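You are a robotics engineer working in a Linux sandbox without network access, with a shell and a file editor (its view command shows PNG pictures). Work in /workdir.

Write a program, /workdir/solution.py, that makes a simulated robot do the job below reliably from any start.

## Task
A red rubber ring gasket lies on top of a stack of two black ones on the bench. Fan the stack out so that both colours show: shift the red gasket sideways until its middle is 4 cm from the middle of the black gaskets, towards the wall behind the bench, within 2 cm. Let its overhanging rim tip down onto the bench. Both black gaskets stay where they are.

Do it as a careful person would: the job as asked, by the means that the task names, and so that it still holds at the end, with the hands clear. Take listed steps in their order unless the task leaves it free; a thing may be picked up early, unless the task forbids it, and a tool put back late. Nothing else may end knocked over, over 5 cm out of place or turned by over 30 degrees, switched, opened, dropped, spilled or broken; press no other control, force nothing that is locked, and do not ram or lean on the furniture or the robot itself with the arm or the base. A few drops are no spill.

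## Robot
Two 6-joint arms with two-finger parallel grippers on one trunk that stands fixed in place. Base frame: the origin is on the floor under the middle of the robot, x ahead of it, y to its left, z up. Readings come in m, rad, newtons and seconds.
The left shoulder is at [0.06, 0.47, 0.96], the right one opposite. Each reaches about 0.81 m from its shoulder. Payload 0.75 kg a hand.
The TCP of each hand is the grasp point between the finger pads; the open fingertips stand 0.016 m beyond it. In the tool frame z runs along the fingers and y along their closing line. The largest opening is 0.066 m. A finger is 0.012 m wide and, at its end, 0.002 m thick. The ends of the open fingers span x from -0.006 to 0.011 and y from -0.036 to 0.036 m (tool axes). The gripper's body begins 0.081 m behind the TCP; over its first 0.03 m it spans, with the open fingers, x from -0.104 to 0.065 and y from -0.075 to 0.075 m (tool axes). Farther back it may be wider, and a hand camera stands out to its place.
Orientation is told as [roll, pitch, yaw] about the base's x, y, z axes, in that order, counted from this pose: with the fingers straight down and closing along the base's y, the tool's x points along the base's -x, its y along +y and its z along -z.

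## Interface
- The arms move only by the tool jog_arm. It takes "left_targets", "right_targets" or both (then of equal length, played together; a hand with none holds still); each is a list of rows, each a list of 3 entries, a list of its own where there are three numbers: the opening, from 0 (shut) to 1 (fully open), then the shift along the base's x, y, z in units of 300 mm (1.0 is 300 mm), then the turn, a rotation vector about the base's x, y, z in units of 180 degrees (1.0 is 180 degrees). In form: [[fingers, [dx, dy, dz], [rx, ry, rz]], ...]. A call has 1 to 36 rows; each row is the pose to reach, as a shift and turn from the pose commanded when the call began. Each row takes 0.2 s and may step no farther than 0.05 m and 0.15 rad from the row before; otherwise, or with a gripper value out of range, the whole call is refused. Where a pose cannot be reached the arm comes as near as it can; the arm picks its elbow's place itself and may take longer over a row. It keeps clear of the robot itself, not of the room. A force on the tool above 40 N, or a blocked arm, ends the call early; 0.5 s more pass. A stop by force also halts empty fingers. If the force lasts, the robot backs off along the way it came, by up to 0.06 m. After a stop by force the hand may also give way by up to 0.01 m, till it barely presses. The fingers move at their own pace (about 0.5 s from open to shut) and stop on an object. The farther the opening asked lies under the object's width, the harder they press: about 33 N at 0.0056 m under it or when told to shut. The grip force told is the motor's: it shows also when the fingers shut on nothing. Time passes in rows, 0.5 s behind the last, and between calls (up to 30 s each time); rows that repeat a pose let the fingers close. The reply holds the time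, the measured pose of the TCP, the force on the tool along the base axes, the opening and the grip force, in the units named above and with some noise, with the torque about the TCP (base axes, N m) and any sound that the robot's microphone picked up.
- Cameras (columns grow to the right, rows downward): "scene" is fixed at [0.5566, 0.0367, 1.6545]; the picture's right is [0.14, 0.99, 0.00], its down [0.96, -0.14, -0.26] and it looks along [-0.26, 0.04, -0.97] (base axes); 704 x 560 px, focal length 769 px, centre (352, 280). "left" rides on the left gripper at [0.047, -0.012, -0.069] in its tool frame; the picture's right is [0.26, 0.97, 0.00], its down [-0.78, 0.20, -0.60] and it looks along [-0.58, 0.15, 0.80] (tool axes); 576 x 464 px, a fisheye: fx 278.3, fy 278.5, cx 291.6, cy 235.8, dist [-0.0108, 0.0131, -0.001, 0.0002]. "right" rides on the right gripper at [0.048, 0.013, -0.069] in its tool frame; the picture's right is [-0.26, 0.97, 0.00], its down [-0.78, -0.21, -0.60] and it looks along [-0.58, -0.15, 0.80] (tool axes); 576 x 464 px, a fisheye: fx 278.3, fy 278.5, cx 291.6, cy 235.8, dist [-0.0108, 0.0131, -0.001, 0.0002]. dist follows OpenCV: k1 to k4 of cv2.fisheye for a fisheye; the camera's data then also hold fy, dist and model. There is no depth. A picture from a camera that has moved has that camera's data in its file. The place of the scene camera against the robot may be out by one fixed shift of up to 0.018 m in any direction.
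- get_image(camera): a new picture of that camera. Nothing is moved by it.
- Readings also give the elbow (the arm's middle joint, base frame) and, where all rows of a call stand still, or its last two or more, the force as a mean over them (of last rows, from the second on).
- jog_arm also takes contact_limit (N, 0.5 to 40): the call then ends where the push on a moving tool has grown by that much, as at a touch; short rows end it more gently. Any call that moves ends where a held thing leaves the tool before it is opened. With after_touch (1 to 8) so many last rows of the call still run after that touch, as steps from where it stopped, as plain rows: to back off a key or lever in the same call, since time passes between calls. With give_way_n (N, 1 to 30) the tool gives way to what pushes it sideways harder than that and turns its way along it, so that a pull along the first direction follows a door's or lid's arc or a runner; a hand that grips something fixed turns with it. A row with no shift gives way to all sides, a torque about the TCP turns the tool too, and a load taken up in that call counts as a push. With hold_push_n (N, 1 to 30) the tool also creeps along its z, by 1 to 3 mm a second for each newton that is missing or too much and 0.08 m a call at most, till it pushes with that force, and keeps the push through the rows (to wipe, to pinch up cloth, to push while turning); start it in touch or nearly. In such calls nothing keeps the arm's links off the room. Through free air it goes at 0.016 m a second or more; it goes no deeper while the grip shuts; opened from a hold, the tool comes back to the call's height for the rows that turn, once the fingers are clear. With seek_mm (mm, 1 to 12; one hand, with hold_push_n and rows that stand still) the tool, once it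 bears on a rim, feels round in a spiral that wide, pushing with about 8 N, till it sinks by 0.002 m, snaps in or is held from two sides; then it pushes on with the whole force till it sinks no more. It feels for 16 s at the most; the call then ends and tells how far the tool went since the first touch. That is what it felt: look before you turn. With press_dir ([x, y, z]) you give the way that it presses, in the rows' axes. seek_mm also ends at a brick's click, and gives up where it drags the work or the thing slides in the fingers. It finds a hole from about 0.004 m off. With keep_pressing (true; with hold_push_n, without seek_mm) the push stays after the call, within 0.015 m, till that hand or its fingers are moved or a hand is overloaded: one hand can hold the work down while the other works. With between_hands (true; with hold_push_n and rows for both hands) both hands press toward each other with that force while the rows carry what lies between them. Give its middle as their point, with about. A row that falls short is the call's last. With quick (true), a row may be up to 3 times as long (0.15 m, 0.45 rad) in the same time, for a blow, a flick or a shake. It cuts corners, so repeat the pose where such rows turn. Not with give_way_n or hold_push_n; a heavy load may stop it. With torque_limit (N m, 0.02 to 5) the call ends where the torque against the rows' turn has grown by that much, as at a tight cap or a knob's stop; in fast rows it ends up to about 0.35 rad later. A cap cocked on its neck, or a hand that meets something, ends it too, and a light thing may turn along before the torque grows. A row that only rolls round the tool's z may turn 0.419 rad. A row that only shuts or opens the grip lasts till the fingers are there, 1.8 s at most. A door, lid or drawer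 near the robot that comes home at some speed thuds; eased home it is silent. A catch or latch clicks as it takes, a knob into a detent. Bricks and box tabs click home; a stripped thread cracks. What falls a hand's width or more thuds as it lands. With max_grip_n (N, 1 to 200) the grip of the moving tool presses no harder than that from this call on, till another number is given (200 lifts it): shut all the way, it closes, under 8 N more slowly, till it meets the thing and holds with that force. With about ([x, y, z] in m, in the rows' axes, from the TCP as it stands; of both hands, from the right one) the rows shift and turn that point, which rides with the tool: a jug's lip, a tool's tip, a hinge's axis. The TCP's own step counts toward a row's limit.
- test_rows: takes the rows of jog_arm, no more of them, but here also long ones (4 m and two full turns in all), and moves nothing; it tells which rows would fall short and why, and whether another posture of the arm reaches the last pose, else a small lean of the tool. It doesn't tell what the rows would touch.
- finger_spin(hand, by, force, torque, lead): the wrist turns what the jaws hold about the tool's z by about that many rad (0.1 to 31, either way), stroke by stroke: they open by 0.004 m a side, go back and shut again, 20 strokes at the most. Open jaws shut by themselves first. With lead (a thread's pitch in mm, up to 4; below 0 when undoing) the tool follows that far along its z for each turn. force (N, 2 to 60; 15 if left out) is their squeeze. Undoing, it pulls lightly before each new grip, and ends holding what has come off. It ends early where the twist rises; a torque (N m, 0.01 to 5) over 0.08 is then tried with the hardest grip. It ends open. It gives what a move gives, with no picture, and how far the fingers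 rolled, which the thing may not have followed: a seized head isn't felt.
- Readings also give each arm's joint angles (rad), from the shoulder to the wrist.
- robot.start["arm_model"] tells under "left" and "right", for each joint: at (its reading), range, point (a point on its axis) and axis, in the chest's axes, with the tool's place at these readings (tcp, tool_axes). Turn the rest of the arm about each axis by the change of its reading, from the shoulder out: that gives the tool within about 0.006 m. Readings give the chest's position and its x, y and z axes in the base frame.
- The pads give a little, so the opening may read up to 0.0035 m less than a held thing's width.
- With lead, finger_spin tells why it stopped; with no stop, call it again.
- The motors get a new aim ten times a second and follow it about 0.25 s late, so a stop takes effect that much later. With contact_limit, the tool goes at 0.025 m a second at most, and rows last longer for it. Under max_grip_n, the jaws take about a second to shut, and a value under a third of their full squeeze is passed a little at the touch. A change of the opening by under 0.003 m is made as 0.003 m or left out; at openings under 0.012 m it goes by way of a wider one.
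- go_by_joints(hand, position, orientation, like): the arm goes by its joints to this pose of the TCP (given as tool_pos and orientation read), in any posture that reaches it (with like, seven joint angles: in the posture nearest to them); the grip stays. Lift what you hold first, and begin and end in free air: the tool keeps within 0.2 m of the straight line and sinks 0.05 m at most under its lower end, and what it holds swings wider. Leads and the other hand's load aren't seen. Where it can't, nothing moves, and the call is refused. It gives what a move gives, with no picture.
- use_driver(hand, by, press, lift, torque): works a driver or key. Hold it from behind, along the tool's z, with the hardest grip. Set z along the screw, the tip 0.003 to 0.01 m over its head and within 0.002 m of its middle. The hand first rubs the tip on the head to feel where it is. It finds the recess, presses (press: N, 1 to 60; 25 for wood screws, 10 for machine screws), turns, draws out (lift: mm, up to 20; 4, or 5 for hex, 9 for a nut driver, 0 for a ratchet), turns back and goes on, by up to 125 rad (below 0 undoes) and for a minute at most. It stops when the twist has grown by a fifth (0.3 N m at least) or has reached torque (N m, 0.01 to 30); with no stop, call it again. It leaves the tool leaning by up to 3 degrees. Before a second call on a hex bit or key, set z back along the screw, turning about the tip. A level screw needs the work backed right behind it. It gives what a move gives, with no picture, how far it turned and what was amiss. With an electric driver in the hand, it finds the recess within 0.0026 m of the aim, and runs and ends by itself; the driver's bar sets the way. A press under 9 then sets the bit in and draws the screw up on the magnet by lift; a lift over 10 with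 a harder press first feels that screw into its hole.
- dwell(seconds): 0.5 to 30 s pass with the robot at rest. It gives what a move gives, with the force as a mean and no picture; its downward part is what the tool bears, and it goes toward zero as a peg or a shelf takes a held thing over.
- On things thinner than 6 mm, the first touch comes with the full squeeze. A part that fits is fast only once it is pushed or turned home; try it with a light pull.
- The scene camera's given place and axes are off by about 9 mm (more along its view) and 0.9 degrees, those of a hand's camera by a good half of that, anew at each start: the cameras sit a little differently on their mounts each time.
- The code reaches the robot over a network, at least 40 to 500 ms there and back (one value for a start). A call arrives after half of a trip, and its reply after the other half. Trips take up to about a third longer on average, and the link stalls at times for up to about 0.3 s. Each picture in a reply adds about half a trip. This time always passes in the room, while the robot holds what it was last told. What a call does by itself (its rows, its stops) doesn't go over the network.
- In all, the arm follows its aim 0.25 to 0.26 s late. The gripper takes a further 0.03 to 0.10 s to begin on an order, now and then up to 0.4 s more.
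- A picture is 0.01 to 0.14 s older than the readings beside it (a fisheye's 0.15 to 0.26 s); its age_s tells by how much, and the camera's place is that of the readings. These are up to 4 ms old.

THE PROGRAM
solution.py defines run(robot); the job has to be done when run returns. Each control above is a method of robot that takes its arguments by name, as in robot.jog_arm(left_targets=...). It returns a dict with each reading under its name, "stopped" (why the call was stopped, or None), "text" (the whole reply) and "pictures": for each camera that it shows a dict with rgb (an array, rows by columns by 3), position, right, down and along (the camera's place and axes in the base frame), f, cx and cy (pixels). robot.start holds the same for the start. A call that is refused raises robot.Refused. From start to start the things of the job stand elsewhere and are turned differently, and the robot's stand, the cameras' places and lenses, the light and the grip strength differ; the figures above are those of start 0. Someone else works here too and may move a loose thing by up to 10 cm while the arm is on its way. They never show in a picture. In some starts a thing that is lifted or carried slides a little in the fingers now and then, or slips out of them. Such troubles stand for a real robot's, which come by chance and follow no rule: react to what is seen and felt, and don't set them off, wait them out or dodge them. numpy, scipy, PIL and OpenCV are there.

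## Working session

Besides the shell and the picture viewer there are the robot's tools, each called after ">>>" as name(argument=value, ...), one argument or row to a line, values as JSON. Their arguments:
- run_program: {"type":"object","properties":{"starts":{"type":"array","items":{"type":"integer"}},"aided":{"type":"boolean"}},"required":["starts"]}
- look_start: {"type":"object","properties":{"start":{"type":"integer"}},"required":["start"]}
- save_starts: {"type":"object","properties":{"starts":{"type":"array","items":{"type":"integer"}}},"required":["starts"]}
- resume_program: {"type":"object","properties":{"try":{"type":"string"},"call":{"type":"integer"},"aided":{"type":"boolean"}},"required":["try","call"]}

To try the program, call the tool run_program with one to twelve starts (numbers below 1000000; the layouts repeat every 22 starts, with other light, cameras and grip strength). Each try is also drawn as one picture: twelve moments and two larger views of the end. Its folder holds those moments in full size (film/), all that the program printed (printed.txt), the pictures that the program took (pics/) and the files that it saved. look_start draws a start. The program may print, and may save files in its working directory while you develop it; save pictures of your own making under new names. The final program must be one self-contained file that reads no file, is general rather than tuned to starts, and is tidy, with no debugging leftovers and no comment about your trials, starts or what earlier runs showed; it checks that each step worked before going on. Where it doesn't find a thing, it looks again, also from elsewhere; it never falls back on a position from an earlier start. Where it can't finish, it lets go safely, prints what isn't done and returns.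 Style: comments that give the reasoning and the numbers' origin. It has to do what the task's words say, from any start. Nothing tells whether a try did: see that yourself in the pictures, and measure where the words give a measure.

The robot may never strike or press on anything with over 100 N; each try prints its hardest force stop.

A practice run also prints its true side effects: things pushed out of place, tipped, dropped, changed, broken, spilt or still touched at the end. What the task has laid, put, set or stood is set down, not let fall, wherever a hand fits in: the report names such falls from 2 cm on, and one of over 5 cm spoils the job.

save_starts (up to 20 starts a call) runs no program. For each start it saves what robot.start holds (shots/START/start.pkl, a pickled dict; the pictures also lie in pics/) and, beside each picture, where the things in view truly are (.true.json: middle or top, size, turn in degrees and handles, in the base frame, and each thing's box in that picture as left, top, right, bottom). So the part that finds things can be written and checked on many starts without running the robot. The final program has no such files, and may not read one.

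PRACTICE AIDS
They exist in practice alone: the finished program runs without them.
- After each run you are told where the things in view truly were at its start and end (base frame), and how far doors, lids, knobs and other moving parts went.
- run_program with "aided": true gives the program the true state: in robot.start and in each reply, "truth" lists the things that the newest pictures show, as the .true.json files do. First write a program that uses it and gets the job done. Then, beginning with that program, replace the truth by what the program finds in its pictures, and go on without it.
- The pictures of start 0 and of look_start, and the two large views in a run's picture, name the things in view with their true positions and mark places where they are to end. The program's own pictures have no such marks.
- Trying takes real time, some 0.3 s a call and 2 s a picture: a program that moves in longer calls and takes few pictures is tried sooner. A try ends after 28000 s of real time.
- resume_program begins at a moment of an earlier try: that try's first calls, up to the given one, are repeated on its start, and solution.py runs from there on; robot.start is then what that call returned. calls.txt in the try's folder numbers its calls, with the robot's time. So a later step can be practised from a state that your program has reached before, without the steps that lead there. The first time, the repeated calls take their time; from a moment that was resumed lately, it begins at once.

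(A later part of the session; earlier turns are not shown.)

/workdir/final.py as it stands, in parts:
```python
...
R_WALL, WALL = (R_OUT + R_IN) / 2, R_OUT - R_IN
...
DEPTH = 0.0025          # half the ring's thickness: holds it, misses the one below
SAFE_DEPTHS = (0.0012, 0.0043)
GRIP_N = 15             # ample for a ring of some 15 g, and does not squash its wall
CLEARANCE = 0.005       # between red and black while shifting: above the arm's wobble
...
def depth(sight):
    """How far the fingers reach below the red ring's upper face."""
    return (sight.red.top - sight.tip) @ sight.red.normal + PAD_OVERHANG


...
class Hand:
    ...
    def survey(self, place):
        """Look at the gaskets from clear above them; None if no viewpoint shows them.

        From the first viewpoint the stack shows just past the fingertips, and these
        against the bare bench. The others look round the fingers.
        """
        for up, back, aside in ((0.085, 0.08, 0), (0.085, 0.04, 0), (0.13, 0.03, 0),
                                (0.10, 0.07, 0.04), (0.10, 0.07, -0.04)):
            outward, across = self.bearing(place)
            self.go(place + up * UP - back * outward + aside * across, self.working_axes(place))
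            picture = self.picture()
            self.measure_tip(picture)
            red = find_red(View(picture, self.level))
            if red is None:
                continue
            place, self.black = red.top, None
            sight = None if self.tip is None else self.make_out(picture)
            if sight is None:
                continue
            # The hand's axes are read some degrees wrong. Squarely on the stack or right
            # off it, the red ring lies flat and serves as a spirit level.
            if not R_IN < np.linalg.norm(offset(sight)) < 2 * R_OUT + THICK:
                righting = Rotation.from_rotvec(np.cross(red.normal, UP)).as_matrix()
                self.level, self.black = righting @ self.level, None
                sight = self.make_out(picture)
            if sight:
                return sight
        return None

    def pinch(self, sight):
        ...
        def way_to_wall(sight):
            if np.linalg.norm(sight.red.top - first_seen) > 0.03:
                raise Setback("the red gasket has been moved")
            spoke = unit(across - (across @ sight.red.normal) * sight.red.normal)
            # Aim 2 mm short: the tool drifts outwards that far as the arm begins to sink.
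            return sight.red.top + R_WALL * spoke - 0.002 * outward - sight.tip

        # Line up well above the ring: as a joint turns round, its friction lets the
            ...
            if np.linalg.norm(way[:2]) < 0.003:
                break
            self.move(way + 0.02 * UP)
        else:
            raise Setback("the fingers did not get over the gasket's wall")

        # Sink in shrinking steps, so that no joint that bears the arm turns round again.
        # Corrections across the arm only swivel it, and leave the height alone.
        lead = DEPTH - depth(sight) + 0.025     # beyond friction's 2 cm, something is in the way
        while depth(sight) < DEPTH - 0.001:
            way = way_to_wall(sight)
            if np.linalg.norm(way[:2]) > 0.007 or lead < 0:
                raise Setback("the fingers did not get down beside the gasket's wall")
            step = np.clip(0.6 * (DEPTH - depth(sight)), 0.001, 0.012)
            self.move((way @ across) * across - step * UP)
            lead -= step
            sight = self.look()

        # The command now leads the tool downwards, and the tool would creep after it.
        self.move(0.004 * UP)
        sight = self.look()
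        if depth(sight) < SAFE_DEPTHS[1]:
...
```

View /workdir/m0.png

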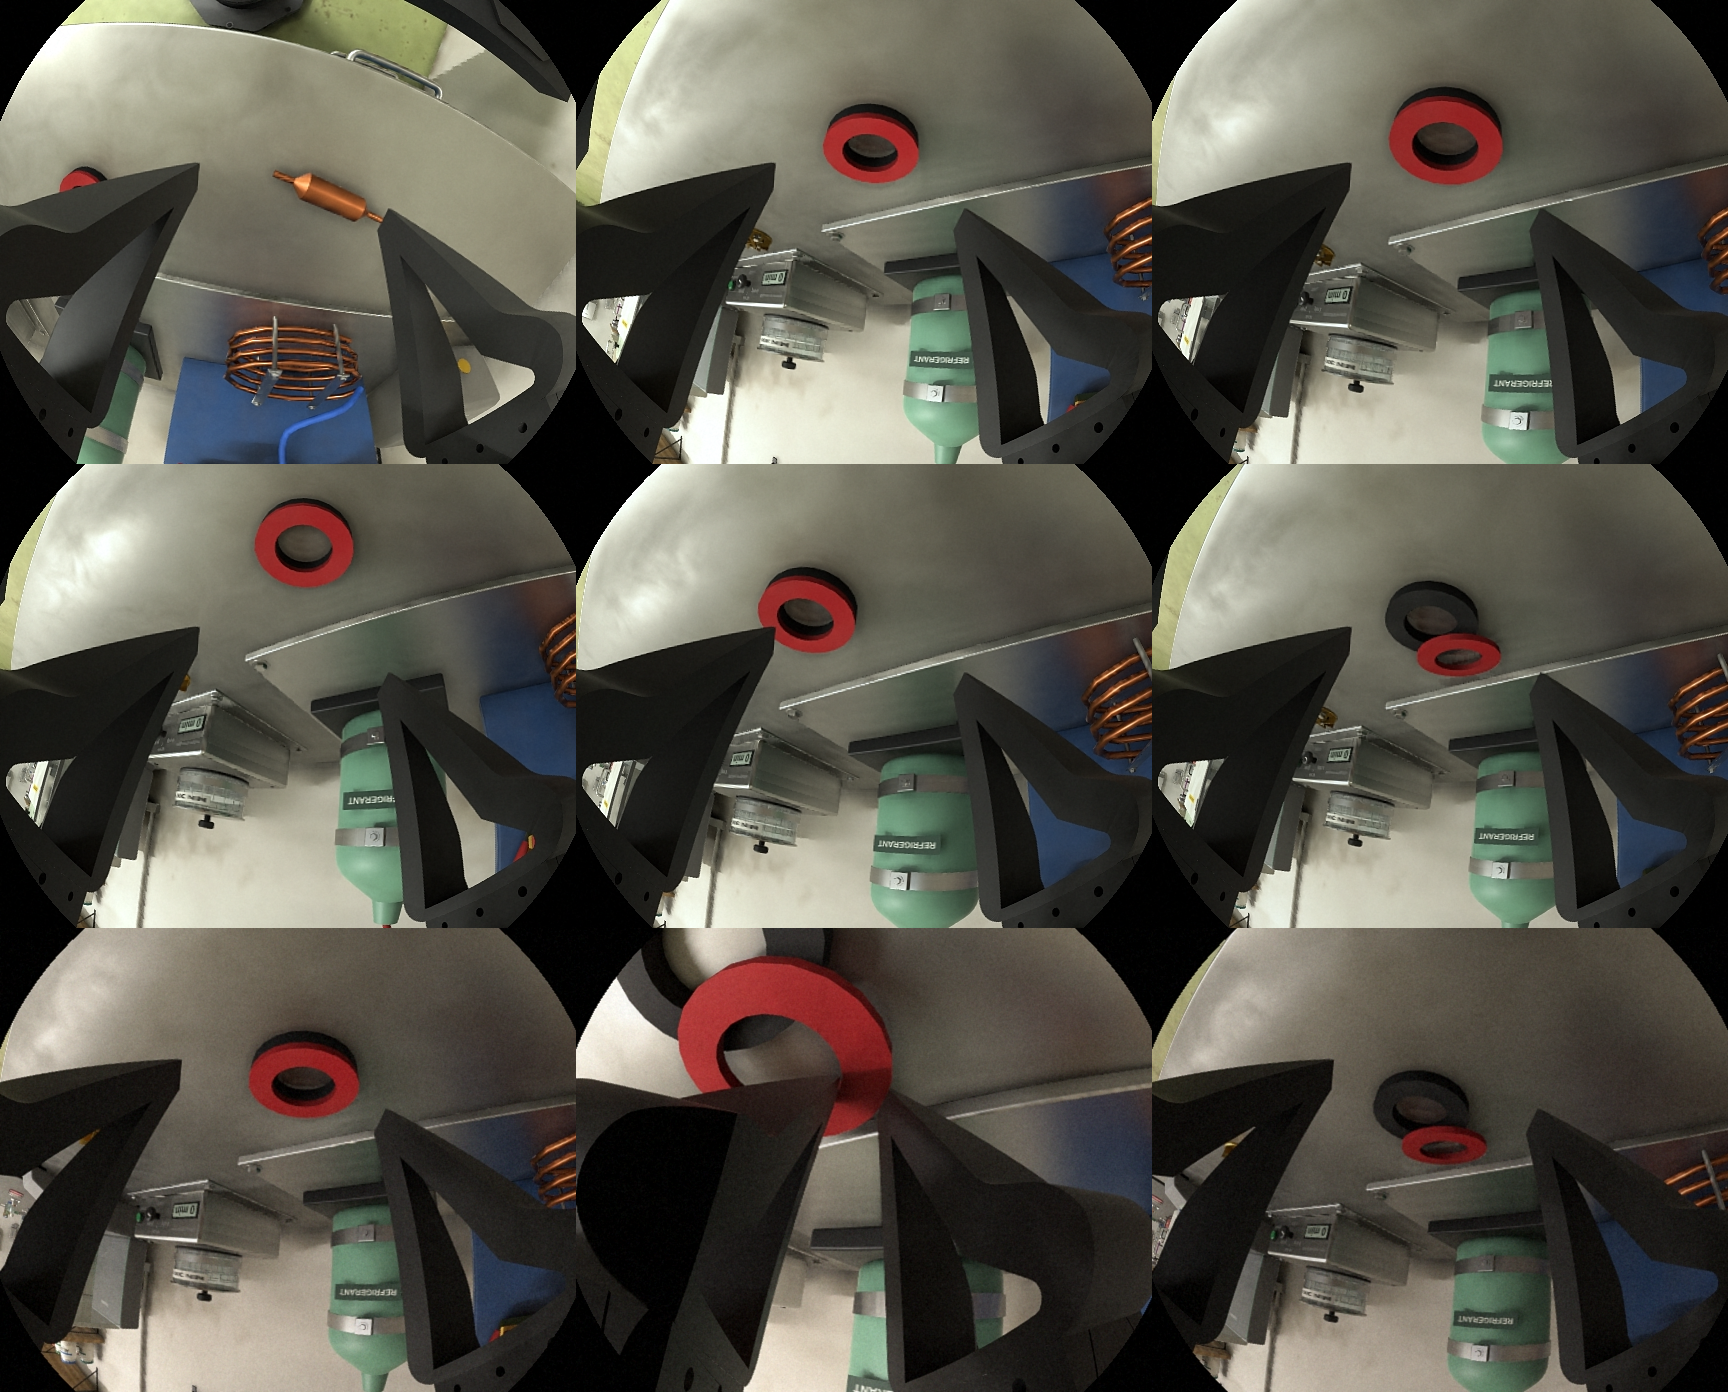

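```bash
cd /workdir && python - <<'EOF'
s=open('final.py').read()
def rep(a,b):
    global s
    assert s.count(a)==1,a
    s=s.replace(a,b)
rep('''            # Aim 2 mm short: the tool drifts outwards that far as the arm begins to sink.
            return sight.red.top + R_WALL * spoke - 0.002 * outward - sight.tip
''','''            # Aim 1 mm short: the part of a leaning finger that dips in lies past its corner.
            return sight.red.top + R_WALL * spoke - 0.001 * outward - sight.tip
''')
rep('''        lead = DEPTH - depth(sight) + 0.025     # beyond friction's 2 cm, something is in the way
        while depth(sight) < DEPTH - 0.001:''','''        aim = DEPTH - SETTLING
        lead = aim - depth(sight) + 0.025   # beyond friction's 2 cm, something is in the way
        while depth(sight) < aim - 0.0006:''')
rep('''np.clip(0.6 * (DEPTH - depth(sight)), 0.001, 0.012)''','''np.clip(0.65 * (aim - depth(sight)), 0.0008, 0.012)''')
rep('''SAFE_DEPTHS = (0.0012, 0.0043)
''','''SAFE_DEPTHS = (0.0012, 0.004)
SETTLING = 0.0012       # the soft arm sinks on by this much after its last step down
''')
rep('''        From the first viewpoint the stack shows just past the fingertips, and these
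        against the bare bench. The others look round the fingers.
''','''        The first viewpoint shows the stack between the fingertips, and these against
        the bare bench. The second looks past the fingers, at a stack that has been
        moved; the others give the fingertips another background.
''')
rep('''((0.085, 0.08, 0), (0.085, 0.04, 0), (0.13, 0.03, 0),
                                (0.10, 0.07, 0.04), (0.10, 0.07, -0.04)):''','''((0.085, 0.10, -0.015), (0.13, 0.03, 0),
                                (0.065, 0.085, -0.012), (0.07, 0.14, -0.012)):''')
open('final.py','w').write(s)
EOF
cat final.py foot.py > solution.py
```

```text
(no output)
```

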